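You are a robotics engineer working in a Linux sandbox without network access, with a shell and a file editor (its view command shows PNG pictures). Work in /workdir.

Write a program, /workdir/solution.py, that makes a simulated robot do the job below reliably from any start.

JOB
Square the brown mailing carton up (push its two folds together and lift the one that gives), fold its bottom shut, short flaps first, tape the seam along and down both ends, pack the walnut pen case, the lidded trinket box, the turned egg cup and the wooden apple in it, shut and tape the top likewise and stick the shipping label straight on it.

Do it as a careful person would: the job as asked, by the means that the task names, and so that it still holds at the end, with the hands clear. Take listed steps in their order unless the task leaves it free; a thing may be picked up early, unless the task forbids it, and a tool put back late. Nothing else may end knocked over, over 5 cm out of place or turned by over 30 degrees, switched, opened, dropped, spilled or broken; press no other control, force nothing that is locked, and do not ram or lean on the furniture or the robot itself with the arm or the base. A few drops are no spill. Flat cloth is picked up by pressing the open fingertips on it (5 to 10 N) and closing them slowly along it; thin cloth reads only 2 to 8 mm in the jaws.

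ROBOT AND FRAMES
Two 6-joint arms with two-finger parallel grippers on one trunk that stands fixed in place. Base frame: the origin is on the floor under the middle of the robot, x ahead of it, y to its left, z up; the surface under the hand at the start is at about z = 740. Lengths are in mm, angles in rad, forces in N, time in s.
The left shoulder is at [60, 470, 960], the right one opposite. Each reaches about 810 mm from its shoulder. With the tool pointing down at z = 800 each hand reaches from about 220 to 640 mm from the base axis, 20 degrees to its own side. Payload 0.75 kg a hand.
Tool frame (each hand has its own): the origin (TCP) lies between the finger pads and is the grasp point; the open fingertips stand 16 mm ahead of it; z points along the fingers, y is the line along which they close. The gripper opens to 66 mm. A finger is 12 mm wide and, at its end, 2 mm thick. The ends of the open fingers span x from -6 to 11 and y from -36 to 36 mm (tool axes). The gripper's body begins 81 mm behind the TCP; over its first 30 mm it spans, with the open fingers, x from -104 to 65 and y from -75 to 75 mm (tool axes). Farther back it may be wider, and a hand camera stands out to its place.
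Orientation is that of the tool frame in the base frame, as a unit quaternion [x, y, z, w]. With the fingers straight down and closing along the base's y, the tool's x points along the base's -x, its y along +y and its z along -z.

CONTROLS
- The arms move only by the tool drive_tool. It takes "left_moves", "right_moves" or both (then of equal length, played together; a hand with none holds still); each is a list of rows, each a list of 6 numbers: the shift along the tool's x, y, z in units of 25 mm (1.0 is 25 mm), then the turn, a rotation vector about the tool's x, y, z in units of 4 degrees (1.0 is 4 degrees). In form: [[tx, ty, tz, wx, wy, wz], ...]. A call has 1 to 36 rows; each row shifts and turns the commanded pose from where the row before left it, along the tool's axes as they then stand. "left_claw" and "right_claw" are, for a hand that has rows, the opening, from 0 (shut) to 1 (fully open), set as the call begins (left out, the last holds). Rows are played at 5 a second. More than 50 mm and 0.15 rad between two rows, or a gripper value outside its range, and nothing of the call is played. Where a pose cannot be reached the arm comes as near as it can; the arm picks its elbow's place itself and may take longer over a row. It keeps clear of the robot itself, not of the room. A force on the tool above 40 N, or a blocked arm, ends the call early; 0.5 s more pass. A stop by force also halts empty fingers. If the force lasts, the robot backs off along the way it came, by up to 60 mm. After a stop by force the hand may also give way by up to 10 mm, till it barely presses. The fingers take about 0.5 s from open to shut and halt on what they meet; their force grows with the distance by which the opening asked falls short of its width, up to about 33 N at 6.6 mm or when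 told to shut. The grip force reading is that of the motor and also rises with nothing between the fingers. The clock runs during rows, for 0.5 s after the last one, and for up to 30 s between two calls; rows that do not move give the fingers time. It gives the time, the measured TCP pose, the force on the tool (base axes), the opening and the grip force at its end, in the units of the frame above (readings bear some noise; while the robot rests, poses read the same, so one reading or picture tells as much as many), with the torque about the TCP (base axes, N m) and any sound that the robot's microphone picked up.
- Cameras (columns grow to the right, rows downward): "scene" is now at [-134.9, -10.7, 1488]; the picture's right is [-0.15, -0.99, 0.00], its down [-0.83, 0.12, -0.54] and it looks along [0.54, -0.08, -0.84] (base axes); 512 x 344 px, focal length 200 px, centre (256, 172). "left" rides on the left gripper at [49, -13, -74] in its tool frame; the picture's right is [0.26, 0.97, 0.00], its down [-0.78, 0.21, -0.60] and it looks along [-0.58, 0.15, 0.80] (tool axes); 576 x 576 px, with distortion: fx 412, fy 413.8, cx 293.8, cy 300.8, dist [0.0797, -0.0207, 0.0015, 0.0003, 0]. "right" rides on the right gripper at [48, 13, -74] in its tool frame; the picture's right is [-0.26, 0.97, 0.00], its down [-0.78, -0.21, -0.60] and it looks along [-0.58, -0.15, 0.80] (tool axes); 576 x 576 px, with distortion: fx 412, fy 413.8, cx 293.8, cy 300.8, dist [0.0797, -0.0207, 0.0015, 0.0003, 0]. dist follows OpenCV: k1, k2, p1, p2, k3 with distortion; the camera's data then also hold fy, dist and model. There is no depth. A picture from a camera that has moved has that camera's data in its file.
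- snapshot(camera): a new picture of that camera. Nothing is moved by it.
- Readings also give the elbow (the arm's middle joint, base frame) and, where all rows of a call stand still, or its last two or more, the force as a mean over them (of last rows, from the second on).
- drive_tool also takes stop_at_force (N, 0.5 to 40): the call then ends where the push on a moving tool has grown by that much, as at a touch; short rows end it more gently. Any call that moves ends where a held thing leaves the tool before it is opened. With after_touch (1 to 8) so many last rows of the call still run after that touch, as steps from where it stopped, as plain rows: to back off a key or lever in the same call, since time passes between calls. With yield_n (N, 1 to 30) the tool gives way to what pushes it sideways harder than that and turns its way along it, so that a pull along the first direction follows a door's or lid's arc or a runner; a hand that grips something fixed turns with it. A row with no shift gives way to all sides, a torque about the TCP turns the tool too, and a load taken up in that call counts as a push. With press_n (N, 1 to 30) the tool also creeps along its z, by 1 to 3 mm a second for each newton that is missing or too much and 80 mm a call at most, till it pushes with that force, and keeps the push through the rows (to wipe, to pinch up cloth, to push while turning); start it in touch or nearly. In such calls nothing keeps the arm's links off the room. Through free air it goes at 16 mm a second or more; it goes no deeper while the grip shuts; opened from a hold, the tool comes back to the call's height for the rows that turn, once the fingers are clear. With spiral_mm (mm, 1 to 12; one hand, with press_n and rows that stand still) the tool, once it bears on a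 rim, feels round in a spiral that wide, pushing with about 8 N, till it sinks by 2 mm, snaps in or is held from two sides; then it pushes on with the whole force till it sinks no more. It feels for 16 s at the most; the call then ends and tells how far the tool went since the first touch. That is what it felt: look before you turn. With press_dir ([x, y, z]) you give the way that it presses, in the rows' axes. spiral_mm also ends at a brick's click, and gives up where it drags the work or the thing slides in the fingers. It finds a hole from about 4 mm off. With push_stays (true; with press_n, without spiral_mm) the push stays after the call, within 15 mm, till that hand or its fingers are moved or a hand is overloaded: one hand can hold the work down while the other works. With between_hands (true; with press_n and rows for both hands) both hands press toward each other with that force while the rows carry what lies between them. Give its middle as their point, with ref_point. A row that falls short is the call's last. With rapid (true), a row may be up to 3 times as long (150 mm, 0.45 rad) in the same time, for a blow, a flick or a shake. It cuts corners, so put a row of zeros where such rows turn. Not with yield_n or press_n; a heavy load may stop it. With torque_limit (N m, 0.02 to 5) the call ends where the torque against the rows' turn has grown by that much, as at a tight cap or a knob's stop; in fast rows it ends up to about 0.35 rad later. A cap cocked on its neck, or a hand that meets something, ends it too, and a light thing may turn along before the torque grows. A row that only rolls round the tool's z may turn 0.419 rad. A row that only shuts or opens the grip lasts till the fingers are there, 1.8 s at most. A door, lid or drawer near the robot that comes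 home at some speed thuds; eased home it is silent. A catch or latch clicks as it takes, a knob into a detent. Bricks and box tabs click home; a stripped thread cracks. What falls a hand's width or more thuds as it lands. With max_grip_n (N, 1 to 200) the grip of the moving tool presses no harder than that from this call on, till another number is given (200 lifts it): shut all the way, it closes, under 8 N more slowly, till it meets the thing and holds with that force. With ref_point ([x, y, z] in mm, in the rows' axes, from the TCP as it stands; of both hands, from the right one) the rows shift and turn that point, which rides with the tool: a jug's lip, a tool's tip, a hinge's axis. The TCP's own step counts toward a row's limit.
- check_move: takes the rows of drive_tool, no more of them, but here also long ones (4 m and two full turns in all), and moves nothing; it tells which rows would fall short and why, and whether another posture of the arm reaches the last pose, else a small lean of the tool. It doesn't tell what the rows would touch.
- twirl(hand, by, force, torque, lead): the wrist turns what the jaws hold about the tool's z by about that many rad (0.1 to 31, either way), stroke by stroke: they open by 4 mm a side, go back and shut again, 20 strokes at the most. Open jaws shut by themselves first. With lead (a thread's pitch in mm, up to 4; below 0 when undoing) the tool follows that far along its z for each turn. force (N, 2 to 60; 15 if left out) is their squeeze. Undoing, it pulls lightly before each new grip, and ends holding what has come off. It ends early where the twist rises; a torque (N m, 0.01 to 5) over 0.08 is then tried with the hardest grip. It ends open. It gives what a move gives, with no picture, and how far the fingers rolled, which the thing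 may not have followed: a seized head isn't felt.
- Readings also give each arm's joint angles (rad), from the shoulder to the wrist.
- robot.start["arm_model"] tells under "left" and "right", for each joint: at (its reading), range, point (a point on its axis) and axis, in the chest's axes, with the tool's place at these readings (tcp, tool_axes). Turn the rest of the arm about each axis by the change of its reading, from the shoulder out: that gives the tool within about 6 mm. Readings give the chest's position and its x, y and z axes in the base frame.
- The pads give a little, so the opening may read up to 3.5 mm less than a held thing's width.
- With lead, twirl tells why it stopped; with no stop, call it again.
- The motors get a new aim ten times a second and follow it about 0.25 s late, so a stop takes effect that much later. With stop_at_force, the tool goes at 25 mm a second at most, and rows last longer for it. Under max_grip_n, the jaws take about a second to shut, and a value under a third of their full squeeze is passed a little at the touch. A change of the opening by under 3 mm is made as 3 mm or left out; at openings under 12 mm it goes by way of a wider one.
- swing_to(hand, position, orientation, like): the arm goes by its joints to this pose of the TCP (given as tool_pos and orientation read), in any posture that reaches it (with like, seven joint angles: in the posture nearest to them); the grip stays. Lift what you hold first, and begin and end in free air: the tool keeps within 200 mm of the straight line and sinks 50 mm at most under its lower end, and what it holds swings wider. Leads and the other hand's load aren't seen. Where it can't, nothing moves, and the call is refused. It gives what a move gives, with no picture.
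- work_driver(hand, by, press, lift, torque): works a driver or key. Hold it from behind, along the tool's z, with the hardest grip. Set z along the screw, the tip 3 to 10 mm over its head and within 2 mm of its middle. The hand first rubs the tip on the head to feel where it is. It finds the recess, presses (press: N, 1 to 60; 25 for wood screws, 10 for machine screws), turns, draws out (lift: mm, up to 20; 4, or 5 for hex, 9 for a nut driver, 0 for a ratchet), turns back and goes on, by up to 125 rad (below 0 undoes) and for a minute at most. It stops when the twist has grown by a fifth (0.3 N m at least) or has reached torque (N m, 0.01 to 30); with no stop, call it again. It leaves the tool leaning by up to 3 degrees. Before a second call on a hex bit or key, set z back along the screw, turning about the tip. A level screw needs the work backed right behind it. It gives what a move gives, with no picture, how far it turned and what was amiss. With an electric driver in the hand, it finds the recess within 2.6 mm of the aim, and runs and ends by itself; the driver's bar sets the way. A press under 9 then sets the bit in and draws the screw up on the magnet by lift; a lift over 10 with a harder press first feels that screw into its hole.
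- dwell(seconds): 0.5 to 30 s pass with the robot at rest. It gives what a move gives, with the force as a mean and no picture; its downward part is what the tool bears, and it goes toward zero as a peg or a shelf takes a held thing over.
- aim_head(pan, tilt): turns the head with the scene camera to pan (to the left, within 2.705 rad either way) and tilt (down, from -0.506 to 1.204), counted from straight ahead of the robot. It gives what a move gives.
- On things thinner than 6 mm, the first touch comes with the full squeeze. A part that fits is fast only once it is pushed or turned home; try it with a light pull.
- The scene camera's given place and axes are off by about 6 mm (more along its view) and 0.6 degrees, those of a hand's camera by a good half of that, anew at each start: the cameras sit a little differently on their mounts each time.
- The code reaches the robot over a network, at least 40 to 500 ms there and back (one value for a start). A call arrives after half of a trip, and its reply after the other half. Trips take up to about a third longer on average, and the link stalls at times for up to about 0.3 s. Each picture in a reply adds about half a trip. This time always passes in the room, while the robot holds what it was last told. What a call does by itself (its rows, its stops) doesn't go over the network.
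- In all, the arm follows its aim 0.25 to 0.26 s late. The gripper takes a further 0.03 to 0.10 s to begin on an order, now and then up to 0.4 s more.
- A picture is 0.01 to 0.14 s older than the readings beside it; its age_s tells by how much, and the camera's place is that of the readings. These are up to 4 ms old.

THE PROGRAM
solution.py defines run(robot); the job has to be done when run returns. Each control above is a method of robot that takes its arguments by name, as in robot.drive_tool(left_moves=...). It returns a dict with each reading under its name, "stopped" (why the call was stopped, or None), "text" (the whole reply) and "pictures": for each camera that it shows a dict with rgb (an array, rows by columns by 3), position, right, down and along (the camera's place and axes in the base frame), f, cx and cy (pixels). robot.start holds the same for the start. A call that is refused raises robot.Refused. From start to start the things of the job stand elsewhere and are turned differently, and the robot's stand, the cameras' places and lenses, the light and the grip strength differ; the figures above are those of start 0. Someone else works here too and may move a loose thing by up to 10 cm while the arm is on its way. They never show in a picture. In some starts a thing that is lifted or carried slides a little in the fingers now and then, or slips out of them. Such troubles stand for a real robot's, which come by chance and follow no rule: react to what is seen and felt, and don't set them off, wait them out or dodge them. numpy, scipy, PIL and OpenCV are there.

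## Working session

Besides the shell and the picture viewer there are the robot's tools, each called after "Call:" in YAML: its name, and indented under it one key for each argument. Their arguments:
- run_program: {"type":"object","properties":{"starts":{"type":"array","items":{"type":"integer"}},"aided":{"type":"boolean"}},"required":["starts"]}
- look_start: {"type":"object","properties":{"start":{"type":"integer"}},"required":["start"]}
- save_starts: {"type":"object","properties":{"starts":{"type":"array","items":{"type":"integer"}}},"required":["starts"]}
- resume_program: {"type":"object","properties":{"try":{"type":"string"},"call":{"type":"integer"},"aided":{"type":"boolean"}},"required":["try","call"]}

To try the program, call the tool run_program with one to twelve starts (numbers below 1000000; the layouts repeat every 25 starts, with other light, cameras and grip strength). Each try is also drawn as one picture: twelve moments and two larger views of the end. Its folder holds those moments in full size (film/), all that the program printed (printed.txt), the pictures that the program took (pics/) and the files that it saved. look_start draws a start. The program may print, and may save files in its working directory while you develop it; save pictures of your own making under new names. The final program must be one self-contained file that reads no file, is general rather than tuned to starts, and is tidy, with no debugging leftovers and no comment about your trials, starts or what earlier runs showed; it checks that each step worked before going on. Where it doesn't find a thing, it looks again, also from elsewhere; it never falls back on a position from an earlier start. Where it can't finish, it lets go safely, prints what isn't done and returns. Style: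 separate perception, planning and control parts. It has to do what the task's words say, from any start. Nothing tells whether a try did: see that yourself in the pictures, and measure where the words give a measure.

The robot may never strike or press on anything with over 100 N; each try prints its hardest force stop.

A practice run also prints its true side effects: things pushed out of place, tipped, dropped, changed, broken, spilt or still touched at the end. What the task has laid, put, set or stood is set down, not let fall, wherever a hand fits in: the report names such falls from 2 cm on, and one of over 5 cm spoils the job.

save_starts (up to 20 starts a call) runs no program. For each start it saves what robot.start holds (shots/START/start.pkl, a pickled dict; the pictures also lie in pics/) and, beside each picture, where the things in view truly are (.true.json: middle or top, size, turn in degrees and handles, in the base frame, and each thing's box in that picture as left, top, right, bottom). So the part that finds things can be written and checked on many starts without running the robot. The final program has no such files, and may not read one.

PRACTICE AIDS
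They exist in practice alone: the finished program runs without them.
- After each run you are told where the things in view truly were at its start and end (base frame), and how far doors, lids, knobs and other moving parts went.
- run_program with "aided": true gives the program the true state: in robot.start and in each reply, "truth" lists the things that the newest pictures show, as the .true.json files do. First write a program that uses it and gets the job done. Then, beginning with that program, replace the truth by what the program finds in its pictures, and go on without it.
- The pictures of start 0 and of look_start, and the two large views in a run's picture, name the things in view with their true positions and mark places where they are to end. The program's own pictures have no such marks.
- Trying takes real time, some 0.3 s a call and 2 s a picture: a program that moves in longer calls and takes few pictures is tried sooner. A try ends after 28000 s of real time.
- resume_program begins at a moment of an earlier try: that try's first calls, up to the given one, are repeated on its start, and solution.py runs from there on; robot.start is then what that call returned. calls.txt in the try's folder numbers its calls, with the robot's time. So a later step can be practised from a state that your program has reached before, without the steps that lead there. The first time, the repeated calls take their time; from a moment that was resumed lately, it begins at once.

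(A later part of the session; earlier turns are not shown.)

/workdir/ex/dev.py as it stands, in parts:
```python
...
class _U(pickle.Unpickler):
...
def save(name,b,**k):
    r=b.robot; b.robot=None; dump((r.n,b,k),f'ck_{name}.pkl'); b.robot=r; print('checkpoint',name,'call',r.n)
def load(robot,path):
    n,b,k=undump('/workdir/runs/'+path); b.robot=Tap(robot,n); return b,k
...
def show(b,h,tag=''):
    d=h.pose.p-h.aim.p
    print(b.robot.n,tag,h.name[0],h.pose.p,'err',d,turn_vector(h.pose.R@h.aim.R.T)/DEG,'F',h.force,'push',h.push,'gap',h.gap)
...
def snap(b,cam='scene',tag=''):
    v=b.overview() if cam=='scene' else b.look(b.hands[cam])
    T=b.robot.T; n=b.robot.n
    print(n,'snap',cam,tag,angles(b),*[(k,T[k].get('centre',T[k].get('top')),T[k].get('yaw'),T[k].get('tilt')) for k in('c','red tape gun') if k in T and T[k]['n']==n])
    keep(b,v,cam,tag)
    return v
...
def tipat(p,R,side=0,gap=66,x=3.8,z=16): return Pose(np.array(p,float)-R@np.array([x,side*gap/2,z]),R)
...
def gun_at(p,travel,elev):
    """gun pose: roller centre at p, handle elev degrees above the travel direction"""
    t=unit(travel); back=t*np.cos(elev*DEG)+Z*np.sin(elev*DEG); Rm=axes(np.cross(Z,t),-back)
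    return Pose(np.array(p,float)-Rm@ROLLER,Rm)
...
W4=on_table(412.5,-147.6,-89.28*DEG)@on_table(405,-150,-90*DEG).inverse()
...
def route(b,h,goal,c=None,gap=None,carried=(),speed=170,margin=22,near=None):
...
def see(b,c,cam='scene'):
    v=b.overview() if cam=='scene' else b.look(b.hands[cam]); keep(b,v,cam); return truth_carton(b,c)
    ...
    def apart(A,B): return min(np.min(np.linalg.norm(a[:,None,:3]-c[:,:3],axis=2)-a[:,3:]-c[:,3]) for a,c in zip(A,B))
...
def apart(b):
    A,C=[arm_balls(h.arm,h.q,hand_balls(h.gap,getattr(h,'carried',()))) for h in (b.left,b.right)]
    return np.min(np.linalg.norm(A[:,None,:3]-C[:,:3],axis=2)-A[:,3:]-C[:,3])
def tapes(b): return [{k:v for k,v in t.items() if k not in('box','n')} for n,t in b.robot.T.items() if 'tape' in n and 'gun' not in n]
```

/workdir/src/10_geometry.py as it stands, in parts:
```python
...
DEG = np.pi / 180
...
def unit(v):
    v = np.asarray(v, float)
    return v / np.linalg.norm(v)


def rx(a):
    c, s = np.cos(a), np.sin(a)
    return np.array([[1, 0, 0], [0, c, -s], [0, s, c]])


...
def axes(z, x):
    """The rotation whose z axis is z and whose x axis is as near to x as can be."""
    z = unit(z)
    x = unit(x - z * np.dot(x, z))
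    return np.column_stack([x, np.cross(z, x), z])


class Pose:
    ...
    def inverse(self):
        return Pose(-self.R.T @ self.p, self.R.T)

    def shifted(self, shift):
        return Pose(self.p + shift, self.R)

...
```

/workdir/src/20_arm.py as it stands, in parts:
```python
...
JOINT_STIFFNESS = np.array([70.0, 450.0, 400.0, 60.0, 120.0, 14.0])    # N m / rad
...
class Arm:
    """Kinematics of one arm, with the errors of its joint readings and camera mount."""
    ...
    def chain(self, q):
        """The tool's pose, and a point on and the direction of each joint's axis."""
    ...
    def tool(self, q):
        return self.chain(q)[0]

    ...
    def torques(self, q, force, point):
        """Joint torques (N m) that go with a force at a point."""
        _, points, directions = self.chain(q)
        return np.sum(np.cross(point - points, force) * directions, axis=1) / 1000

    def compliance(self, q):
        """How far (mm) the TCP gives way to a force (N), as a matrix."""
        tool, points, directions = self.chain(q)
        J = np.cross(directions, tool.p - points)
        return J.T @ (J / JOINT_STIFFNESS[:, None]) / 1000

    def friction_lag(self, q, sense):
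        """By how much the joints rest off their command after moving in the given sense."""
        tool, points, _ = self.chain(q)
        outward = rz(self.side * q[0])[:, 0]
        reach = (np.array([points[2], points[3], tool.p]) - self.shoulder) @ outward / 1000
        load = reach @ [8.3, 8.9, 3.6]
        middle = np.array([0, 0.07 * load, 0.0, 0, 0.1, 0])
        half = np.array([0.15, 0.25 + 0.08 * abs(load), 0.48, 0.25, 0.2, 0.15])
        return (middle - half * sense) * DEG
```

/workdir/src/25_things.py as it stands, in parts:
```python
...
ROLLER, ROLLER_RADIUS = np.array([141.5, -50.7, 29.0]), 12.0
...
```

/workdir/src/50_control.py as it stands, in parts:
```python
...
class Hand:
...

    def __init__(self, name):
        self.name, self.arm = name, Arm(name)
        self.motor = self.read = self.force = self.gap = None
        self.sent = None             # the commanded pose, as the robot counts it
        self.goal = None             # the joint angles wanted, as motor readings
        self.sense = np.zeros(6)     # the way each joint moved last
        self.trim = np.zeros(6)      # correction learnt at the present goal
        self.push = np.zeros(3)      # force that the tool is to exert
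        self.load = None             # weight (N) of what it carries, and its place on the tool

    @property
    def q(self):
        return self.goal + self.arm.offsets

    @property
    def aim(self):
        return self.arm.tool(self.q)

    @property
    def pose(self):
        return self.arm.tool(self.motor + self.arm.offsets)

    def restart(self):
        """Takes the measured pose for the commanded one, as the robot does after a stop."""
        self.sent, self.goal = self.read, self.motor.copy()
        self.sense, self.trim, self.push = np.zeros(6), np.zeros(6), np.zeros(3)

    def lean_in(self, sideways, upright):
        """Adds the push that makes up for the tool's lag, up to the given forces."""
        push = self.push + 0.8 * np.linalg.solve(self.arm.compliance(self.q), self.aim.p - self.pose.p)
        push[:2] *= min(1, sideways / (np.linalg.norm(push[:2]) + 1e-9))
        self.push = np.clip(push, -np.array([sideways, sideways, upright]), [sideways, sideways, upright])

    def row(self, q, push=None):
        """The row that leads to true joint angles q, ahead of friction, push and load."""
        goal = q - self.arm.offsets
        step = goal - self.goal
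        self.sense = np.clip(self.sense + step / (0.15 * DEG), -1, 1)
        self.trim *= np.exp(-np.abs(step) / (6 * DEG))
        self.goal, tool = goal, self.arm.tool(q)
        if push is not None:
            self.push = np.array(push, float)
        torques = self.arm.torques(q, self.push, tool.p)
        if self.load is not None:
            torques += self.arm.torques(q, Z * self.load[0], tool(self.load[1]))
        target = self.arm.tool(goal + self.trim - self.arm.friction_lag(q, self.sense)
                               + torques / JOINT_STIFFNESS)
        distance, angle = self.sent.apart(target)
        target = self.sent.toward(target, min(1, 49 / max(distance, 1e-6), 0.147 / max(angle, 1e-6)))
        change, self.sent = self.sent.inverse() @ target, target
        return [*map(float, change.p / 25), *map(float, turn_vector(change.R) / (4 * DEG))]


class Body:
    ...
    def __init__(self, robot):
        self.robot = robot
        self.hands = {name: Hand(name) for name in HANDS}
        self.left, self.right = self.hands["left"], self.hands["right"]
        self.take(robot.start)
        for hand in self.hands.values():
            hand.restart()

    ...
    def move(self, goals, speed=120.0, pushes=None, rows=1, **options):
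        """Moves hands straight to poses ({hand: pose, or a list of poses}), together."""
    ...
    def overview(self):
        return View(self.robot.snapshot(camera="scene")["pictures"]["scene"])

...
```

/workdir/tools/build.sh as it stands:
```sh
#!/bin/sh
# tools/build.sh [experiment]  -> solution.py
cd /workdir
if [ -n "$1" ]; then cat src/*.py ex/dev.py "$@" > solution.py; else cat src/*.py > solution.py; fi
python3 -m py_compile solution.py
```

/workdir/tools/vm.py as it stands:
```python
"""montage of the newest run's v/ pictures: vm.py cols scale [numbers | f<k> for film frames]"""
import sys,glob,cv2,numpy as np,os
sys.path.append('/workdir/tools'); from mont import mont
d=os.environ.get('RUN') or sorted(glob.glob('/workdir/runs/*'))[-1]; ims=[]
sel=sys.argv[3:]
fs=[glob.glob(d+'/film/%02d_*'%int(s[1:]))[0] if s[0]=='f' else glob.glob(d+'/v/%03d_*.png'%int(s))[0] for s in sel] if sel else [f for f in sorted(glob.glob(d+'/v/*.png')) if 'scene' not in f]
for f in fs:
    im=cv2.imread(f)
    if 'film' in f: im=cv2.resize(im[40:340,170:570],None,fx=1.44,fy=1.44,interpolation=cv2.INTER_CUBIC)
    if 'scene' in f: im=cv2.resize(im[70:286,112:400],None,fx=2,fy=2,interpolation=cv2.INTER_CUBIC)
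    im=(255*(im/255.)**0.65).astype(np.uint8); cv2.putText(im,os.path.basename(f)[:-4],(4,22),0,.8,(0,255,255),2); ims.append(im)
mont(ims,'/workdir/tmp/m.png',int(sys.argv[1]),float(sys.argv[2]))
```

Call:
resume_program:
  try: "041_start4"
  call: 153
  aided: true

```text
start 4: the program ran to its end; ended at 399 s after 75 calls; force stops 0; side effects: order carton back bottom is still touched; order carton front bottom is still touched; tape gun is still touched; picture: runs/044_start4/film.png
truly, at the start (base frame, mm): brown mailing carton middle [405.0, -150.0, 742.0], turned -90.0 degrees; walnut pen case middle [667.0, -227.0, 753.0], turned -71.0 degrees; brown mailing carton inside top [360.0, -150.0, 813.0], turned -90.0 degrees; lidded trinket box middle [514.0, 12.0, 761.0], turned -66.0 degrees; turned egg cup middle [420.0, 12.0, 761.0], turned 89.0 degrees; wooden apple middle [360.0, 170.0, 760.0], turned -154.0 degrees; shipping label middle [598.0, 80.0, 815.0], turned -90.0 degrees; brown mailing carton front bottom flap middle [319.0, -150.0, 742.0], turned to 0.0 degrees (shut 90.0, open 0.0); brown mailing carton back bottom flap middle [319.0, -290.0, 751.0], turned to 0.0 degrees (shut 90.0, open 0.0); brown mailing carton back wall middle [405.0, -290.0, 751.0], turned to 178.0 degrees (shut 90.0, open 0.0); brown mailing carton left bottom flap middle [323.0, -115.0, 748.0], turned to 0.0 degrees (shut 90.0, open 0.0); brown mailing carton left wall middle [405.0, -115.0, 748.0], turned to 2.0 degrees (shut 90.0, open 0.0); brown mailing carton front top flap middle [491.0, -150.0, 742.0], turned to 0.0 degrees (shut 90.0, open 0.0); brown mailing carton back top flap middle [491.0, -290.0, 751.0], turned to 0.0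 degrees (shut 90.0, open 0.0); brown mailing carton left top flap middle [487.0, -115.0, 748.0], turned to 0.0 degrees (shut 90.0, open 0.0); red tape gun middle [434.0, -526.0, 769.0], turned 10.0 degrees
truly, at the end (base frame, mm): brown mailing carton middle [313.0, -141.0, 862.0], turned -43.0 degrees; walnut pen case middle [667.0, -227.0, 753.0], turned -71.0 degrees; brown mailing carton inside top [362.0, -89.0, 906.0], turned -43.0 degrees; lidded trinket box middle [517.0, 31.0, 761.0], turned -61.0 degrees; wooden apple middle [360.0, 170.0, 760.0], turned -154.0 degrees; shipping label middle [598.0, 80.0, 815.0], turned -90.0 degrees; brown mailing carton left bottom flap middle [309.0, -41.0, 908.0], turned to 90.0 degrees (shut 90.0, open 0.0); red tape gun middle [442.0, -168.0, 1054.0], turned -46.0 degrees; brown mailing carton left wall middle [283.0, -16.0, 861.0], turned to 89.8 degrees (shut 90.0, open 0.0); brown mailing carton front bottom flap middle [337.0, -115.0, 912.0], turned to 90.3 degrees (shut 90.0, open 0.0); brown mailing carton back bottom flap middle [386.0, -62.0, 912.0], turned to 90.3 degrees (shut 90.0, open 0.0); brown mailing carton back wall middle [411.0, -36.0, 862.0], turned to 90.2 degrees (shut 90.0, open 0.0); brown mailing carton right bottom flap middle [414.0, -137.0, 908.0], turned to 90.0 degrees (shut 90.0, open 0.0); brown mailing carton left top flap middle [284.0, -17.0, 779.0], turned to 1.3 degrees (shut 90.0, open 0.0); brown mailing carton front top flap middle [314.0, -141.0, 775.0], turned to 1.6 degrees (shut 90.0, open 0.0); brown mailing carton right wall middle [441.0, -161.0, 862.0], turned to 89.8 degrees (shut 90.0, open 0.0)
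truly, parts that move: brown mailing carton front bottom flap turns from 90 (shut) to 0 (open) degrees: 0 at the start, 0 to 90.3 on the way, 90.3 at the end; brown mailing carton back bottom flap turns from 90 (shut) to 0 (open) degrees: 0 at the start, 0 to 90.3 on the way, 90.3 at the end; brown mailing carton back wall turns from 90 (shut) to 0 (open) degrees: 178 at the start, 87.4 to 178 on the way, 90.2 at the end; brown mailing carton left bottom flap turns from 90 (shut) to 0 (open) degrees: 0 at the start, 0 to 90 on the way, 90 at the end; brown mailing carton left wall turns from 90 (shut) to 0 (open) degrees: 2 at the start, 2 to 92.6 on the way, 89.8 at the end; brown mailing carton front top flap turns from 90 (shut) to 0 (open) degrees: 0 at the start, 0 to 3 on the way, 1.6 at the end; brown mailing carton back top flap turns from 90 (shut) to 0 (open) degrees: 0 at the start, -0.1 to 6.9 on the way, -0.1 at the end; brown mailing carton left top flap turns from 90 (shut) to 0 (open) degrees: 0 at the start, 0 to 1.3 on the way, 1.3 at the end
09232044
170 carton [370.6 -75.1 861.7] x [ 71.1 -70.3  -0. ] z [ -0.3  -0.3 100. ] lean 89.7 [[90, 90, 63, 90], [1, 0, 1, 1]] miss 0.7 11
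175 carton [376.7 -78.2 861.2] x [ 70.9 -70.5  -0.1] z [ -0.1  -0.2 100. ] lean 92.4 [[51, 89, 37, 88], [0, 0, 1, 1]] miss 0.9 11
left best 25 1
190 carton [369.5 -85.3 861.2] x [ 74.  -67.2  -0.2] z [  0.1  -0.1 100. ] lean 89.9 [[49, 87, 47, 87], [1, 0, 0, 1]] miss 1.0 11
200  l [316.2 -36.3 930.8] err [0.2 0.3 0.8] [0.2 0.1 0.4] F [-0.8  2.1 12.5] push [ -0.3  -1.1 -13.5] gap 33.8
201 carton [369.2 -86.2 861.1] x [ 74.4 -66.8  -0.1] z [ -0.   -0.1 100. ] lean 89.9 [[90, 90, 90, 90], [1, 0, 0, 1]] miss 0.5 11
202 snap left  bbf=90 btf=0 bw=90 fbf=90 ftf=1 lbf=90 ltf=1 lw=90 rbf=90 rw=90 ('c', [314.0, -141.0, 861.0], -43.0, 90)
checkpoint closed call 202
214 gun [-1.3  0.4 -0.7] 21.7 []
215 snap right  bbf=90 bw=90 fbf=90 ftf=2 lbf=90 ltf=1 lw=90 rbf=90 rw=90 ('c', [313.0, -141.0, 861.0], -43.0, 90) ('red tape gun', [517.0, -231.0, 993.0], 134.0, 91)
checkpoint gun call 215
217  r [ 502.9 -203.1 1035.5] err [-4.3  6.9 -2.1] [-1.7 -1.6  0.6] F [ 5.4 -1.2 -5.1] push [-3.7  3.3  0. ] gap 21.7
218 carton [368.8 -86.8 861.2] x [ 74.3 -67.    0.1] z [  0.    0.1 100. ] lean 89.8 [[90, 90, 90, 90], [2, 0, 0, 1]] miss 0.6 10
219 snap right  bbf=90 bw=90 fbf=90 ftf=2 lbf=90 ltf=1 lw=90 rbf=90 rw=90 ('c', [313.0, -141.0, 861.0], -43.0, 90) ('red tape gun', [503.0, -214.0, 991.0], 136.0, 90)
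220  r [ 501.6 -199.7 1080.3] err [-5.7 10.4 -7.4] [-2.9 -1.9  1.8] F [ 1.4 -1.4 -7.9] push [-3.7  3.3  0. ] gap 21.7
221 carton [368.8 -86.8 861.2] x [ 74.3 -67.    0.1] z [  0.    0.1 100. ] lean 89.8 [[90, 90, 90, 90], [2, 0, 0, 1]] miss 0.6 10
222 gun [-1.2 -0.3 -0.3] 21.7 []
223  r [ 491.  -197.2 1089.9] err [  4.   -5.3 -16.8] [-2.5  0.6 -0.9] F [ 5.3  0.5 -5.2] push [-0. -0. -6.] gap 21.7
224 heard: rip
224  r [ 427.4 -141.4 1090.1] err [ 18.2 -19.2 -20.3] [-6.1 -2.6 -2.8] F [ 9.  -3.4 -5.8] push [-0. -0. -6.] gap 25.8
225 carton [368.7 -86.8 861.4] x [ 74.4 -66.8   0.2] z [ -0.3  -0.  100. ] lean 89.8 [[90, 90, 90, 90], [2, 0, 0, 1]] miss 0.6 10
226 gun [ -3.4 -12.2   1.3] 25.8 []
227 snap left  bbf=90 bw=90 fbf=90 ftf=2 lbf=90 ltf=1 lw=90 rbf=90 rw=90 ('c', [313.0, -141.0, 862.0], -43.0, 90) ('red tape gun', [443.0, -168.0, 1054.0], -46.0, 89)
228 snap right  bbf=90 bw=90 fbf=90 ftf=2 lbf=90 ltf=1 lw=90 rbf=90 rw=90 ('c', [313.0, -141.0, 862.0], -43.0, 90) ('red tape gun', [442.0, -168.0, 1054.0], -46.0, 89)
checkpoint half call 228
```

```bash
cd /workdir
python3 tools/vm.py 3 0.62 226 227 228 f11
```

```text
Traceback (most recent call last):
  File "/workdir/tools/vm.py", line 6, in <module>
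    fs=[glob.glob(d+'/film/%02d_*'%int(s[1:]))[0] if s[0]=='f' else glob.glob(d+'/v/%03d_*.png'%int(s))[0] for s in sel] if sel else [f for f in sorted(glob.glob(d+'/v/*.png')) if 'scene' not in f]
                                                                    ~~~~~~~~~~~~~~~~~~~~~~~~~~~~~~~~~~~^^^
IndexError: list index out of range
```

View /workdir/tmp/m.png

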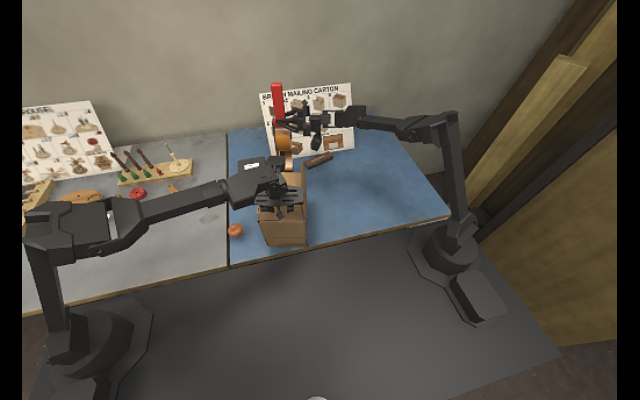

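```bash
cd /workdir && python3 tools/vm.py 2 0.85 225 227 228 f11
```

```text
(no output)
```

View /workdir/tmp/m.png

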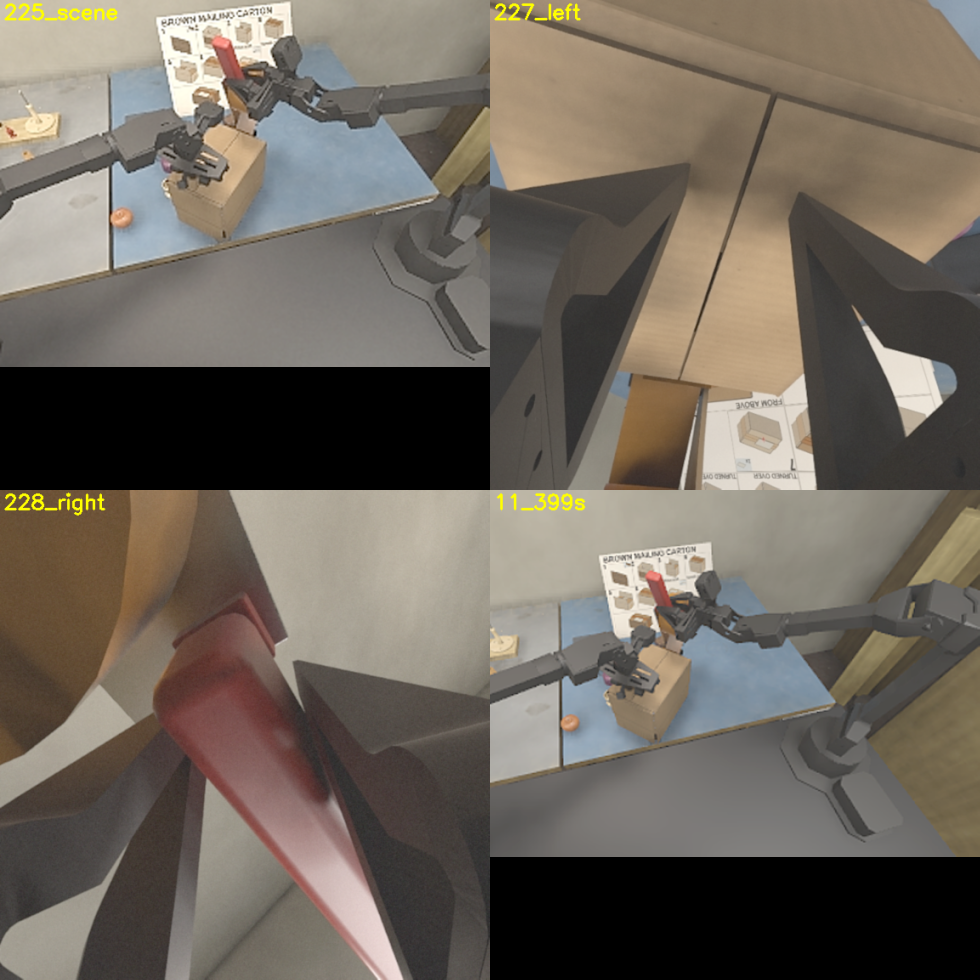

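```bash
cd /workdir && python3 - <<'E'
s=open('src/20_arm.py').read()
a=s.index("    def compliance("); z=s.index("    def friction_lag(")
s=s[:a]+'''    def stiffness(self, q, point):
        """The matrix that gives the force (N) that shifts a point on the tool (mm)."""
        _, points, directions = self.chain(q)
        J = np.cross(directions, point - points)
        return np.linalg.inv(J.T @ (J / JOINT_STIFFNESS[:, None]) / 1000)

'''+s[z:]
open('src/20_arm.py','w').write(s)
s=open('src/50_control.py').read()
a=s.index("    def lean_in("); z=s.index("    def row(")
s=s[:a]+'''    @property
    def lag(self):
        return self.aim(self.point) - self.pose(self.point)

    def lean_in(self, sideways, upright, press=None):
        """Adds the push that makes up for the tool's lag, up to the given forces. Along press,
        if that is given, the push is just that."""
        free = np.eye(3) if press is None else np.eye(3) - np.outer(unit(press), unit(press))
        stiffness = self.arm.stiffness(self.q, self.aim(self.point))
        push = free @ (self.push + 0.8 * stiffness @ free @ self.lag)
        push[:2] *= min(1, sideways / (np.linalg.norm(push[:2]) + 1e-9))
        push[2] = np.clip(push[2], -upright, upright)
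        self.push = push if press is None else push + press

'''+s[z:]
s=s.replace("        self.load = None ","        self.point = np.zeros(3)     # where on the tool it does so\n        self.load = None ")
s=s.replace("self.arm.torques(q, self.push, tool.p)","self.arm.torques(q, self.push, tool(self.point))")
s=s.replace("    def __init__(self, name):\n        self.name, self.arm = name, Arm(name)","    point = np.zeros(3)\n\n    def __init__(self, name):\n        self.name, self.arm = name, Arm(name)")
open('src/50_control.py','w').write(s)
s=open('ex/dev.py').read()
s+='''
def rollto(b,c,grip,pts,press=5,quiet=False):
    R=b.right; t=-c.pose.R[:,0]; R.point=grip.inverse()(ROLLER)
    for x,z,e,a in pts:
        N=None if a is None else -press*(c.pose.R@[np.cos(a*DEG),0,np.sin(a*DEG)])
        R.lean_in(12,12,N); b.move({R:gun_at(c.pose([x,0,z]),t,e)@grip},60,rows=2)
        if not quiet: print(b.robot.n,int(x),int(z),int(e),'lag',R.lag@c.pose.R,'push',R.push@c.pose.R,'F',R.force@c.pose.R,R.gap)
'''
open('ex/dev.py','w').write(s)
E
cat > ex/e22.py <<'E'
def run(robot):
    b,k=load(robot,'044_start4/ck_gun.pkl'); c=k['c']; grip=k['grip']; L,R=b.left,b.right
    def gun(): b.overview(); t=b.robot.T['red tape gun']; print(b.robot.n,'gun',R.pose.inverse()(W4(t['centre']))-grip.inverse()([0,0,29]),R.gap,tapes(b))
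    rollto(b,c,grip,[(130,-4,110,None),(126,-4,120,None),(124,-4,120,None)])
    rollto(b,c,grip,[(120.4,-4,120,0)]+[(120.4,z,120,0) for z in (-4,6,18,30,42,52)],4)
    rollto(b,c,grip,[(108.4+12*np.cos(a*DEG),52+12*np.sin(a*DEG),120-a/3,a) for a in (30,60,90)],4); snap(b,'left')
    rollto(b,c,grip,[(x,64.2,90,90) for x in (100,88,74,60,45,30)],6); print(apart(b))
    see(b,c); gun(); snap(b,'left'); save('half',b,c=c,grip=grip)
E
tools/build.sh ex/e22.py && python3 tools/mock.py | tail -4
```

```text
16.072159980317757
237 gun [ 304.1 -264.9 -280.6] 66.0 []
checkpoint half call 238
mock ok, time 21.500000000000007
```

Call:
resume_program:
  try: "044_start4"
  call: 215
  aided: true

```text
start 4: the program ran to its end; ended at 410 s after 23 calls; force stops 0; side effects: order carton back bottom is still touched; order carton front bottom is still touched; tape gun is still touched; picture: runs/045_start4/film.png
truly, at the start (base frame, mm): brown mailing carton middle [405.0, -150.0, 742.0], turned -90.0 degrees; walnut pen case middle [667.0, -227.0, 753.0], turned -71.0 degrees; brown mailing carton inside top [360.0, -150.0, 813.0], turned -90.0 degrees; lidded trinket box middle [514.0, 12.0, 761.0], turned -66.0 degrees; turned egg cup middle [420.0, 12.0, 761.0], turned 89.0 degrees; wooden apple middle [360.0, 170.0, 760.0], turned -154.0 degrees; shipping label middle [598.0, 80.0, 815.0], turned -90.0 degrees; brown mailing carton front bottom flap middle [319.0, -150.0, 742.0], turned to 0.0 degrees (shut 90.0, open 0.0); brown mailing carton back bottom flap middle [319.0, -290.0, 751.0], turned to 0.0 degrees (shut 90.0, open 0.0); brown mailing carton back wall middle [405.0, -290.0, 751.0], turned to 178.0 degrees (shut 90.0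, open 0.0); brown mailing carton left bottom flap middle [323.0, -115.0, 748.0], turned to 0.0 degrees (shut 90.0, open 0.0); brown mailing carton left wall middle [405.0, -115.0, 748.0], turned to 2.0 degrees (shut 90.0, open 0.0); brown mailing carton front top flap middle [491.0, -150.0, 742.0], turned to 0.0 degrees (shut 90.0, open 0.0); brown mailing carton back top flap middle [491.0, -290.0, 751.0], turned to 0.0 degrees (shut 90.0, open 0.0); brown mailing carton left top flap middle [487.0, -115.0, 748.0], turned to 0.0 degrees (shut 90.0, open 0.0); red tape gun middle [434.0, -526.0, 769.0], turned 10.0 degrees
truly, at the end (base frame, mm): brown mailing carton middle [313.0, -142.0, 861.0], turned -43.0 degrees; brown mailing carton inside top [361.0, -89.0, 906.0], turned -43.0 degrees; lidded trinket box middle [517.0, 31.0, 761.0], turned -61.0 degrees; wooden apple middle [360.0, 170.0, 760.0], turned -154.0 degrees; shipping label middle [598.0, 80.0, 815.0], turned -90.0 degrees; brown mailing carton left bottom flap middle [309.0, -41.0, 908.0], turned to 90.0 degrees (shut 90.0, open 0.0); red tape gun middle [436.0, -156.0, 1072.0], turned -44.0 degrees; brown mailing carton left wall middle [283.0, -16.0, 861.0], turned to 89.8 degrees (shut 90.0, open 0.0); brown mailing carton front bottom flap middle [337.0, -115.0, 912.0], turned to 90.3 degrees (shut 90.0, open 0.0); brown mailing carton back bottom flap middle [386.0, -62.0, 912.0], turned to 90.3 degrees (shut 90.0, open 0.0); brown mailing carton back wall middle [410.0, -36.0, 861.0], turned to 90.2 degrees (shut 90.0, open 0.0); brown mailing carton right bottom flap middle [414.0, -137.0, 908.0], turned to 90.0 degrees (shut 90.0, open 0.0); brown mailing carton left top flap middle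 [284.0, -17.0, 779.0], turned to 1.3 degrees (shut 90.0, open 0.0); brown mailing carton front top flap middle [314.0, -141.0, 775.0], turned to 1.9 degrees (shut 90.0, open 0.0); brown mailing carton right wall middle [440.0, -161.0, 861.0], turned to 89.8 degrees (shut 90.0, open 0.0); brown mailing carton right top flap middle [440.0, -161.0, 779.0], turned to 0.0 degrees (shut 90.0, open 0.0)
truly, parts that move: brown mailing carton front bottom flap turns from 90 (shut) to 0 (open) degrees: 0 at the start, 0 to 90.3 on the way, 90.3 at the end; brown mailing carton back bottom flap turns from 90 (shut) to 0 (open) degrees: 0 at the start, 0 to 90.3 on the way, 90.3 at the end; brown mailing carton back wall turns from 90 (shut) to 0 (open) degrees: 178 at the start, 87.4 to 178 on the way, 90.2 at the end; brown mailing carton left bottom flap turns from 90 (shut) to 0 (open) degrees: 0 at the start, 0 to 90 on the way, 90 at the end; brown mailing carton left wall turns from 90 (shut) to 0 (open) degrees: 2 at the start, 2 to 92.6 on the way, 89.8 at the end; brown mailing carton front top flap turns from 90 (shut) to 0 (open) degrees: 0 at the start, 0 to 3 on the way, 1.9 at the end; brown mailing carton back top flap turns from 90 (shut) to 0 (open) degrees: 0 at the start, -0.4 to 6.9 on the way, -0.4 at the end; brown mailing carton left top flap turns from 90 (shut) to 0 (open) degrees: 0 at the start, 0 to 1.3 on the way, 1.3 at the end
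216 130 -4 110 lag [0.9 0.8 2.3] push [-0.1 -0.8  0.2] F [-1.6 -3.8 -3. ] 21.7
217 126 -4 120 lag [0.7 1.7 2.7] push [ 0.2 -0.9  1.3] F [-3.  -2.8 -2.9] 21.7
218 124 -4 120 lag [-0.7 -0.7  0.8] push [0.5 0.4 1.9] F [ 2.4  1.5 -4.5] 21.7
219 120 -4 120 lag [1.7 0.3 0.6] push [-4.  -1.1  2.7] F [ 6.7  2.8 -6. ] 21.7
220 120 -4 120 lag [2.1 0.2 0.4] push [-4.  -0.9  2.8] F [ 6.7  3.8 -6.6] 21.7
221 120 6 120 lag [2.6 1.  3.5] push [-4.  -0.9  2.9] F [ 4.6  0.4 -7.9] 21.7
222 120 18 120 lag [ 2.3 -1.4  1.8] push [-4.  -1.1  4.3] F [ 3.9 -0.1 -7.5] 21.7
223 heard: rip
223 120 30 120 lag [3.7 0.4 1.5] push [-4.  -4.2  5.9] F [ 5.   0.7 -7.1] 21.7
224 heard: rip
224 120 42 120 lag [ 3.5 -1.   0.4] push [-4.  -4.3  6.5] F [ 4.6  0.2 -7.9] 21.7
225 heard: rip
225 120 52 120 lag [ 5.5 -1.1 -4.2] push [-4.  -6.3  7.2] F [ 5.3  1.5 -4.3] 21.7
226 118 58 110 lag [40.9 -0.7 -7.7] push [-6.7 -5.3  3.6] F [ 2.5  3.4 -3.5] 21.7
227 heard: rip
227 114 62 100 lag [17.  -4.  -1.3] push [-0.6 10.1 -4.3] F [ 2.   3.8 -1.5] 21.7
228 108 64 90 lag [-11.6   7.9  17.3] push [ 1.5  2.  -4. ] F [ 3.2  3.2 -5.3] 21.7
229 snap left  bbf=90 btf=-0 bw=90 fbf=90 ftf=2 lbf=90 ltf=1 lw=90 rbf=90 rw=90 ('c', [313.0, -142.0, 861.0], -43.0, 90) ('red tape gun', [483.0, -204.0, 1051.0], -95.0, 88)
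230 100 64 90 lag [-14.5   0.9   7.9] push [ 0.7 12.  -6. ] F [ 3.8  4.  -2.1] 21.7
231 88 64 90 lag [-19.5  -0.    4.9] push [-1.2 11.9 -6. ] F [ 7.3  3.5 -0.7] 21.7
232 74 64 90 lag [-12.5  -0.6   2.6] push [-4.   8.6 -6. ] F [7.9 3.3 0.5] 23.2
233 60 64 90 lag [-9.1  0.6  2.6] push [-5.8  5.2 -6. ] F [7.3 3.5 1.3] 24.7
234 45 64 90 lag [-8.5 -1.1  3.2] push [-7.1  7.  -6. ] F [8.3 2.4 1.2] 26.2
235 30 64 90 lag [-13.7  -0.6   4. ] push [-8.2  2.9 -6. ] F [10.   3.3  0.4] 27.7
26.65811517369569
236 carton [368.4 -86.9 861.2] x [ 74.4 -66.8   0.1] z [ -0.1   0.  100. ] lean 89.8 [[90, 90, 90, 90], [2, 0, 0, 1]] miss 0.6 11
237 gun [ -5.9 -13.9  -0.6] 27.7 []
238 snap left  bbf=90 bw=90 fbf=90 ftf=2 lbf=90 ltf=1 lw=90 rbf=90 rtf=0 rw=90 ('c', [313.0, -142.0, 861.0], -43.0, 90) ('red tape gun', [436.0, -156.0, 1072.0], -44.0, 89)
checkpoint half call 238
```

```bash
cd /workdir && python3 - <<'E'
import cv2,numpy as np
d='runs/045_start4/v/'
g=lambda im:(255*(im/255.)**0.65).astype(np.uint8)
a=cv2.imread(d+'229_left.png')[376:576,90:390]; b=cv2.imread(d+'238_left.png')[376:576,90:390]; s=cv2.imread(d+'236_scene.png')[105:205,150:300]
cv2.imwrite('tmp/m.png',g(np.hstack([cv2.resize(x,(450,300),interpolation=cv2.INTER_CUBIC) for x in (a,b,s)])))
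E
```

```text
(no output)
```

View /workdir/tmp/m.png

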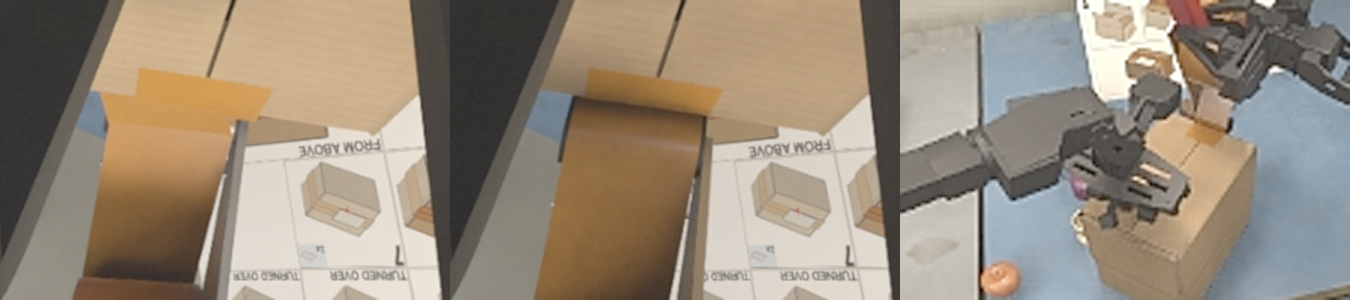

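```bash
cd /workdir
python3 - <<'E'
s=open('src/50_control.py').read()
s=s.replace("        stiffness = self.arm.stiffness(self.q, self.aim(self.point))\n","        values, ways = np.linalg.eigh(self.arm.stiffness(self.q, self.aim(self.point)))\n        stiffness = ways * np.minimum(values, 0.8) @ ways.T\n")
open('src/50_control.py','w').write(s)
E
cat > ex/e22.py <<'E'
def run(robot):
    b,k=load(robot,'044_start4/ck_gun.pkl'); c=k['c']; grip=k['grip']; L,R=b.left,b.right; t=-c.pose.R[:,0]
    def gun(): b.overview(); t=b.robot.T['red tape gun']; print(b.robot.n,'gun',R.pose.inverse()(W4(t['centre']))-grip.inverse()([0,0,29]),R.gap,tapes(b))
    rollto(b,c,grip,[(130,-4,110,None),(126,-4,120,None),(124,-4,120,None)],quiet=True)
    rollto(b,c,grip,[(120.4,-4,120,0)]+[(120.4,z,120,0) for z in (-4,10,25,40,52)],3.5,True)
    b.move({R:gun_at(c.pose([100,0,62]),t,110)@grip},40,pushes={R:2*t}); print('over',R.lag@c.pose.R)
    rollto(b,c,grip,[(90,64.2,100,90),(85,64.2,90,90)],8); c=see(b,c); gun()
    b.move({L:L.aim.shifted(30*Z)},40,pushes={L:0*Z}); c=see(b,c); snap(b,'left')
    P=tipat(c.pose([-60,56,52.2]),c.pose.R@rx(-30*DEG)@axes(-Z,-Y),x=8.4)
    route(b,L,P.shifted(25*Z),c,gap=40); b.move({L:P},40); b.move({L:P},rows=4,pushes={L:-18*Z}); show(b,L); save('half',b,c=c,grip=grip)
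    rollto(b,c,grip,[(85,64.2,e,90) for e in (75,60,50)],5,True)
    rollto(b,c,grip,[(x,64.2,50,90) for x in (70,50,25,0,-25,-50,-70,-85,-98)],5); print(apart(b)); c=see(b,c); gun(); save('edge',b,c=c,grip=grip)
    rollto(b,c,grip,[(-108,63,38,100),(-117,56,28,135),(-120.4,46,20,180)],3)
    rollto(b,c,grip,[(-120.4,z,20,180) for z in (34,20,6,-4)],3.5); c=see(b,c); gun(); save('down',b,c=c,grip=grip)
    rollto(b,c,grip,[(-120.4,-4,e,180) for e in (35,45,55,62)],3.5); gun()
    b.move({R:R.aim.shifted(50*t)},30,pushes={R:0*Z}); show(b,R); c=see(b,c); gun(); snap(b,'left')
E
tools/build.sh ex/e22.py && python3 tools/mock.py | grep -v lag
```

```text
over [ 12.9  -2.4 -14.4]
229 gun [ 303.4 -210.3 -272.2] 66.0 []
checkpoint half call 235
15.824812104020111
249 gun [ 546.9 -199.1 -267.9] 66.0 []
checkpoint edge call 249
258 gun [ 607.8  -13.4 -261. ] 66.0 []
checkpoint down call 258
263 gun [ 442.9 -306.9 -258.9] 66.0 []
266 gun [ 469.6 -362.4 -279.2] 66.0 []
mock ok, time 52.20000000000002
```

```bash
cd /workdir && sed -i 's/axes(-Z,-Y),x=8.4)/axes(-Z,-Y),x=-0.8)/' ex/e22.py && tools/build.sh ex/e22.py
```

```text
(no output)
```

Call:
resume_program:
  try: "044_start4"
  call: 215
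  aided: true

```text
start 4: the program ran to its end; ended at 452 s after 52 calls; force stops 0; side effects: order carton is still touched; order carton back bottom is still touched; tape gun is still touched; picture: runs/046_start4/film.png
truly, at the start (base frame, mm): brown mailing carton middle [405.0, -150.0, 742.0], turned -90.0 degrees; walnut pen case middle [667.0, -227.0, 753.0], turned -71.0 degrees; brown mailing carton inside top [360.0, -150.0, 813.0], turned -90.0 degrees; lidded trinket box middle [514.0, 12.0, 761.0], turned -66.0 degrees; turned egg cup middle [420.0, 12.0, 761.0], turned 89.0 degrees; wooden apple middle [360.0, 170.0, 760.0], turned -154.0 degrees; shipping label middle [598.0, 80.0, 815.0], turned -90.0 degrees; brown mailing carton front bottom flap middle [319.0, -150.0, 742.0], turned to 0.0 degrees (shut 90.0, open 0.0); brown mailing carton back bottom flap middle [319.0, -290.0, 751.0], turned to 0.0 degrees (shut 90.0, open 0.0); brown mailing carton back wall middle [405.0, -290.0, 751.0], turned to 178.0 degrees (shut 90.0, open 0.0); brown mailing carton left bottom flap middle [323.0, -115.0, 748.0], turned to 0.0 degrees (shut 90.0, open 0.0); brown mailing carton left wall middle [405.0, -115.0, 748.0], turned to 2.0 degrees (shut 90.0, open 0.0); brown mailing carton front top flap middle [491.0, -150.0, 742.0], turned to 0.0 degrees (shut 90.0, open 0.0); brown mailing carton back top flap middle [491.0, -290.0, 751.0], turned to 0.0 degrees (shut 90.0, open 0.0); brown mailing carton left top flap middle [487.0, -115.0, 748.0], turned to 0.0 degrees (shut 90.0, open 0.0); red tape gun middle [434.0, -526.0, 769.0], turned 10.0 degrees
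truly, at the end (base frame, mm): brown mailing carton middle [254.0, -88.0, 861.0], turned -42.0 degrees; walnut pen case middle [667.0, -227.0, 753.0], turned -71.0 degrees; brown mailing carton inside top [301.0, -35.0, 906.0], turned -42.0 degrees; lidded trinket box middle [517.0, 31.0, 761.0], turned -61.0 degrees; turned egg cup middle [424.0, 37.0, 761.0], turned 88.0 degrees; wooden apple middle [360.0, 170.0, 760.0], turned -154.0 degrees; shipping label middle [598.0, 80.0, 815.0], turned -90.0 degrees; brown mailing carton left bottom flap middle [248.0, 12.0, 908.0], turned to 89.7 degrees (shut 90.0, open 0.0); brown mailing carton back bottom flap middle [326.0, -8.0, 912.0], turned to 90.0 degrees (shut 90.0, open 0.0); red tape gun middle [164.0, 87.0, 1040.0], turned -41.0 degrees; brown mailing carton back wall middle [349.0, 19.0, 862.0], turned to 90.3 degrees (shut 90.0, open 0.0); brown mailing carton left wall middle [221.0, 36.0, 861.0], turned to 89.7 degrees (shut 90.0, open 0.0); brown mailing carton front bottom flap middle [277.0, -62.0, 912.0], turned to 89.8 degrees (shut 90.0, open 0.0); brown mailing carton left top flap middle [222.0, 36.0, 779.0], turned to 1.2 degrees (shut 90.0, open 0.0); brown mailing carton front top flap middle [254.0, -88.0, 775.0], turned to 1.2 degrees (shut 90.0, open 0.0); label feeder middle [631.0, 80.0, 777.0], turned -90.0 degrees
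truly, parts that move: brown mailing carton front bottom flap turns from 90 (shut) to 0 (open) degrees: 0 at the start, 0 to 90.3 on the way, 89.8 at the end; brown mailing carton back bottom flap turns from 90 (shut) to 0 (open) degrees: 0 at the start, 0 to 90.3 on the way, 90 at the end; brown mailing carton back wall turns from 90 (shut) to 0 (open) degrees: 178 at the start, 90.2 to 178 on the way, 90.3 at the end; brown mailing carton left bottom flap turns from 90 (shut) to 0 (open) degrees: 0 at the start, 0 to 90 on the way, 89.7 at the end; brown mailing carton left wall turns from 90 (shut) to 0 (open) degrees: 2 at the start, 2 to 89.8 on the way, 89.7 at the end; brown mailing carton front top flap turns from 90 (shut) to 0 (open) degrees: 0 at the start, 0 to 1.7 on the way, 1.2 at the end; brown mailing carton back top flap turns from 90 (shut) to 0 (open) degrees: 0 at the start, 0 to 0 on the way, 0 at the end; brown mailing carton left top flap turns from 90 (shut) to 0 (open) degrees: 0 at the start, 0 to 1.3 on the way, 1.2 at the end
.4 -0.3  3.3] push [-2.  6. -5.] F [ 2.  -2.1  1.8] 22.0
244 heard: rip
244 -50 64 50 lag [-1.3 -0.1  3. ] push [-2.   5.8 -5. ] F [ 2.6 -2.8  0.7] 22.0
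245 heard: rip
245 -70 64 50 lag [-2.9 -0.2  2.9] push [-2.2  5.9 -5. ] F [ 2.9 -1.4  1.5] 22.0
246 heard: rip
246 -85 64 50 lag [-2.2 -0.8  3.1] push [-2.7  6.1 -5. ] F [ 2.9 -2.1  2.4] 22.0
247 heard: rip
247 -98 64 50 lag [ 0.  -0.4  3. ] push [-3.   5.8 -5. ] F [ 4.  -2.4  3.2] 22.0
7.4031160985065725
248 carton [307.5 -33.5 861.2] x [ 75.8 -65.3  -0.1] z [  0.1  -0.  100. ] lean 89.7 [[90, 90, 90, 90], [1, 0, 0, 1]] miss 0.5 7
249 gun [ 0.5 -2.4 -0.8] 22.0 []
checkpoint edge call 249
250 -108 63 38 lag [ 1.7 -0.1  3.8] push [-3.1  5.5 -3.6] F [ 3.3 -1.4 -0.1] 22.0
251 -117 56 28 lag [-10.8  -3.6  -1.3] push [-0.7  4.9 -4.9] F [ 3.8 -3.5  3. ] 22.0
252 -120 46 20 lag [-20.4  -5.5  -7. ] push [ 3.   2.9 -5. ] F [ 2.5 -2.   3. ] 22.4
253 -120 34 20 lag [-19.8  -1.1  -7.2] push [ 3.5  0.  -6.5] F [-1.6  0.5  4.6] 23.2
254 heard: rip
254 -120 20 20 lag [-20.   -0.4  -5.7] push [ 3.5 -0.2 -8.2] F [-1.3 -0.3  4.7] 24.7
255 -120 6 20 lag [-20.7  -0.3  -5.6] push [ 3.5 -0.  -9.6] F [-0.5  0.6  5.4] 26.2
256 -120 -4 20 lag [-23.3   0.7  -8.2] push [  3.5   0.2 -11. ] F [-0.7  0.5  7.1] 27.0
257 carton [307.5 -33.5 861.2] x [ 75.7 -65.4  -0.1] z [  0.1  -0.  100. ] lean 89.7 [[90, 90, 90, 90], [1, 0, 0, 1]] miss 0.5 9
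258 gun [ -3.9 -14.1  -0.3] 27.0 []
checkpoint down call 258
259 STOP stopped in row 3 (right hand): the arm was blocked; the commanded pose is now the measured one
259 -120 -4 35 lag [0. 0. 0.] push [0. 0. 0.] F [ 2.8 -3.1  0.2] 27.0
260 heard: rip
260 stops so far: 1
260 -120 -4 45 lag [-29.9  -7.3 -26.4] push [ 3.5  0.  -0. ] F [-2.6  2.5  2. ] 26.2
261 stops so far: 1
261 -120 -4 55 lag [-29.4  -2.2 -23.9] push [ 3.5 -1.7 -9.6] F [-3.9  1.4  8.3] 27.7
262 STOP stopped in row 3 (right hand): the arm was blocked; the commanded pose is now the measured one
262 -120 -4 62 lag [0. 0. 0.] push [0. 0. 0.] F [ 3.2 -1.9  0.6] 27.7
263 gun [ -4.1 -14.9  -0.5] 27.7 []
264 stops so far: 2
264  r [ 131.4  120.5 1050. ] err [0.3 2.8 7.7] [ 0.2 -1.4 -0. ] F [ 1.4 -4.1 -0.1] push [0. 0. 0.] gap 25.8
265 carton [307.5 -33.7 861.2] x [ 75.6 -65.5  -0.1] z [  0.1  -0.  100. ] lean 89.7 [[90, 90, 90, 90], [1, 0, 0, 1]] miss 0.5 9
266 gun [ -1.7 -12.4  -1.6] 25.8 []
267 snap left  bbf=90 bw=90 fbf=90 ftf=1 lbf=90 ltf=1 lw=90 ('c', [254.0, -88.0, 861.0], -42.0, 90) ('red tape gun', [164.0, 87.0, 1040.0], -41.0, 91)
```

```bash
cd /workdir && head -n 28 runs/046_start4/printed.txt | grep -v heard | cut -c1-170; python3 tools/vm.py 4 0.6 228 231 232 248
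```

```text
over [-7.9  1.3  1.1]
226 90 64 100 lag [-17.5   3.6   4.5] push [-3.2  0.5 -8. ] F [7.6 3.5 4. ] 21.7
227 85 64 90 lag [-6.1  1.9  3.7] push [-5.7  2.  -8. ] F [7.6 2.4 1.9] 22.8
228 carton [368.6 -86.9 861.2] x [ 74.5 -66.7   0. ] z [ -0.1  -0.  100. ] lean 89.8 [[90, 90, 90, 90], [2, 0, 0, 1]] miss 0.6 10
229 gun [-2.6 -4.2 -0.6] 22.8 []
231 carton [307.6 -33.9 861.1] x [ 75.7 -65.3   0. ] z [  0.1   0.1 100. ] lean 89.8 [[90, 90, 90, 90], [1, 0, 0, 1]] miss 0.6 10
232 snap left  bbf=90 bw=90 fbf=90 ftf=1 lbf=90 ltf=1 lw=90 rbf=90 rtf=0 ('c', [254.0, -89.0, 861.0], -42.0, 90) ('red tape gun', [443.0, -162.0, 1055.0], 144.0, 90)
235  l [304.1  53.2 928.3] err [ 0.6 -0.1  0.8] [-0.2  0.   0.1] F [-1.5  1.8 14.8] push [ -0.  -0. -18.] gap 40.3
checkpoint half call 235
239 70 64 50 lag [-1.9  0.   3.3] push [-0.7  5.6 -5. ] F [ 1.2 -3.5  1.6] 22.0
240 50 64 50 lag [-2.8 -0.5  3.8] push [-1.   5.7 -5. ] F [ 2.3 -2.5  1. ] 22.0
241 25 64 50 lag [-1.4 -0.1  3.1] push [-1.4  5.4 -5. ] F [ 3.4 -1.5  2.3] 22.0
242 0 64 50 lag [-1.8  0.8  3. ] push [-1.6  5.4 -5. ] F [ 2.3 -2.8  2.4] 22.0
243 -25 64 50 lag [-0.4 -0.3  3.3] push [-2.  6. -5.] F [ 2.  -2.1  1.8] 22.0
244 -50 64 50 lag [-1.3 -0.1  3. ] push [-2.   5.8 -5. ] F [ 2.6 -2.8  0.7] 22.0
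245 -70 64 50 lag [-2.9 -0.2  2.9] push [-2.2  5.9 -5. ] F [ 2.9 -1.4  1.5] 22.0
```

```bash
cd /workdir && python3 - <<'E'
import cv2,numpy as np
d='runs/046_start4/v/'
g=lambda im:(255*(im/255.)**0.65).astype(np.uint8)
a=cv2.imread(d+'232_left.png')[176:576,0:576]; ims=[cv2.resize(a,(432,300))]+[cv2.resize(cv2.imread(d+n+'_scene.png')[125:235,110:275],(450,300),interpolation=cv2.INTER_CUBIC) for n in ('248','265')]
cv2.imwrite('tmp/m.png',g(np.hstack(ims)))
E
```

```text
(no output)
```

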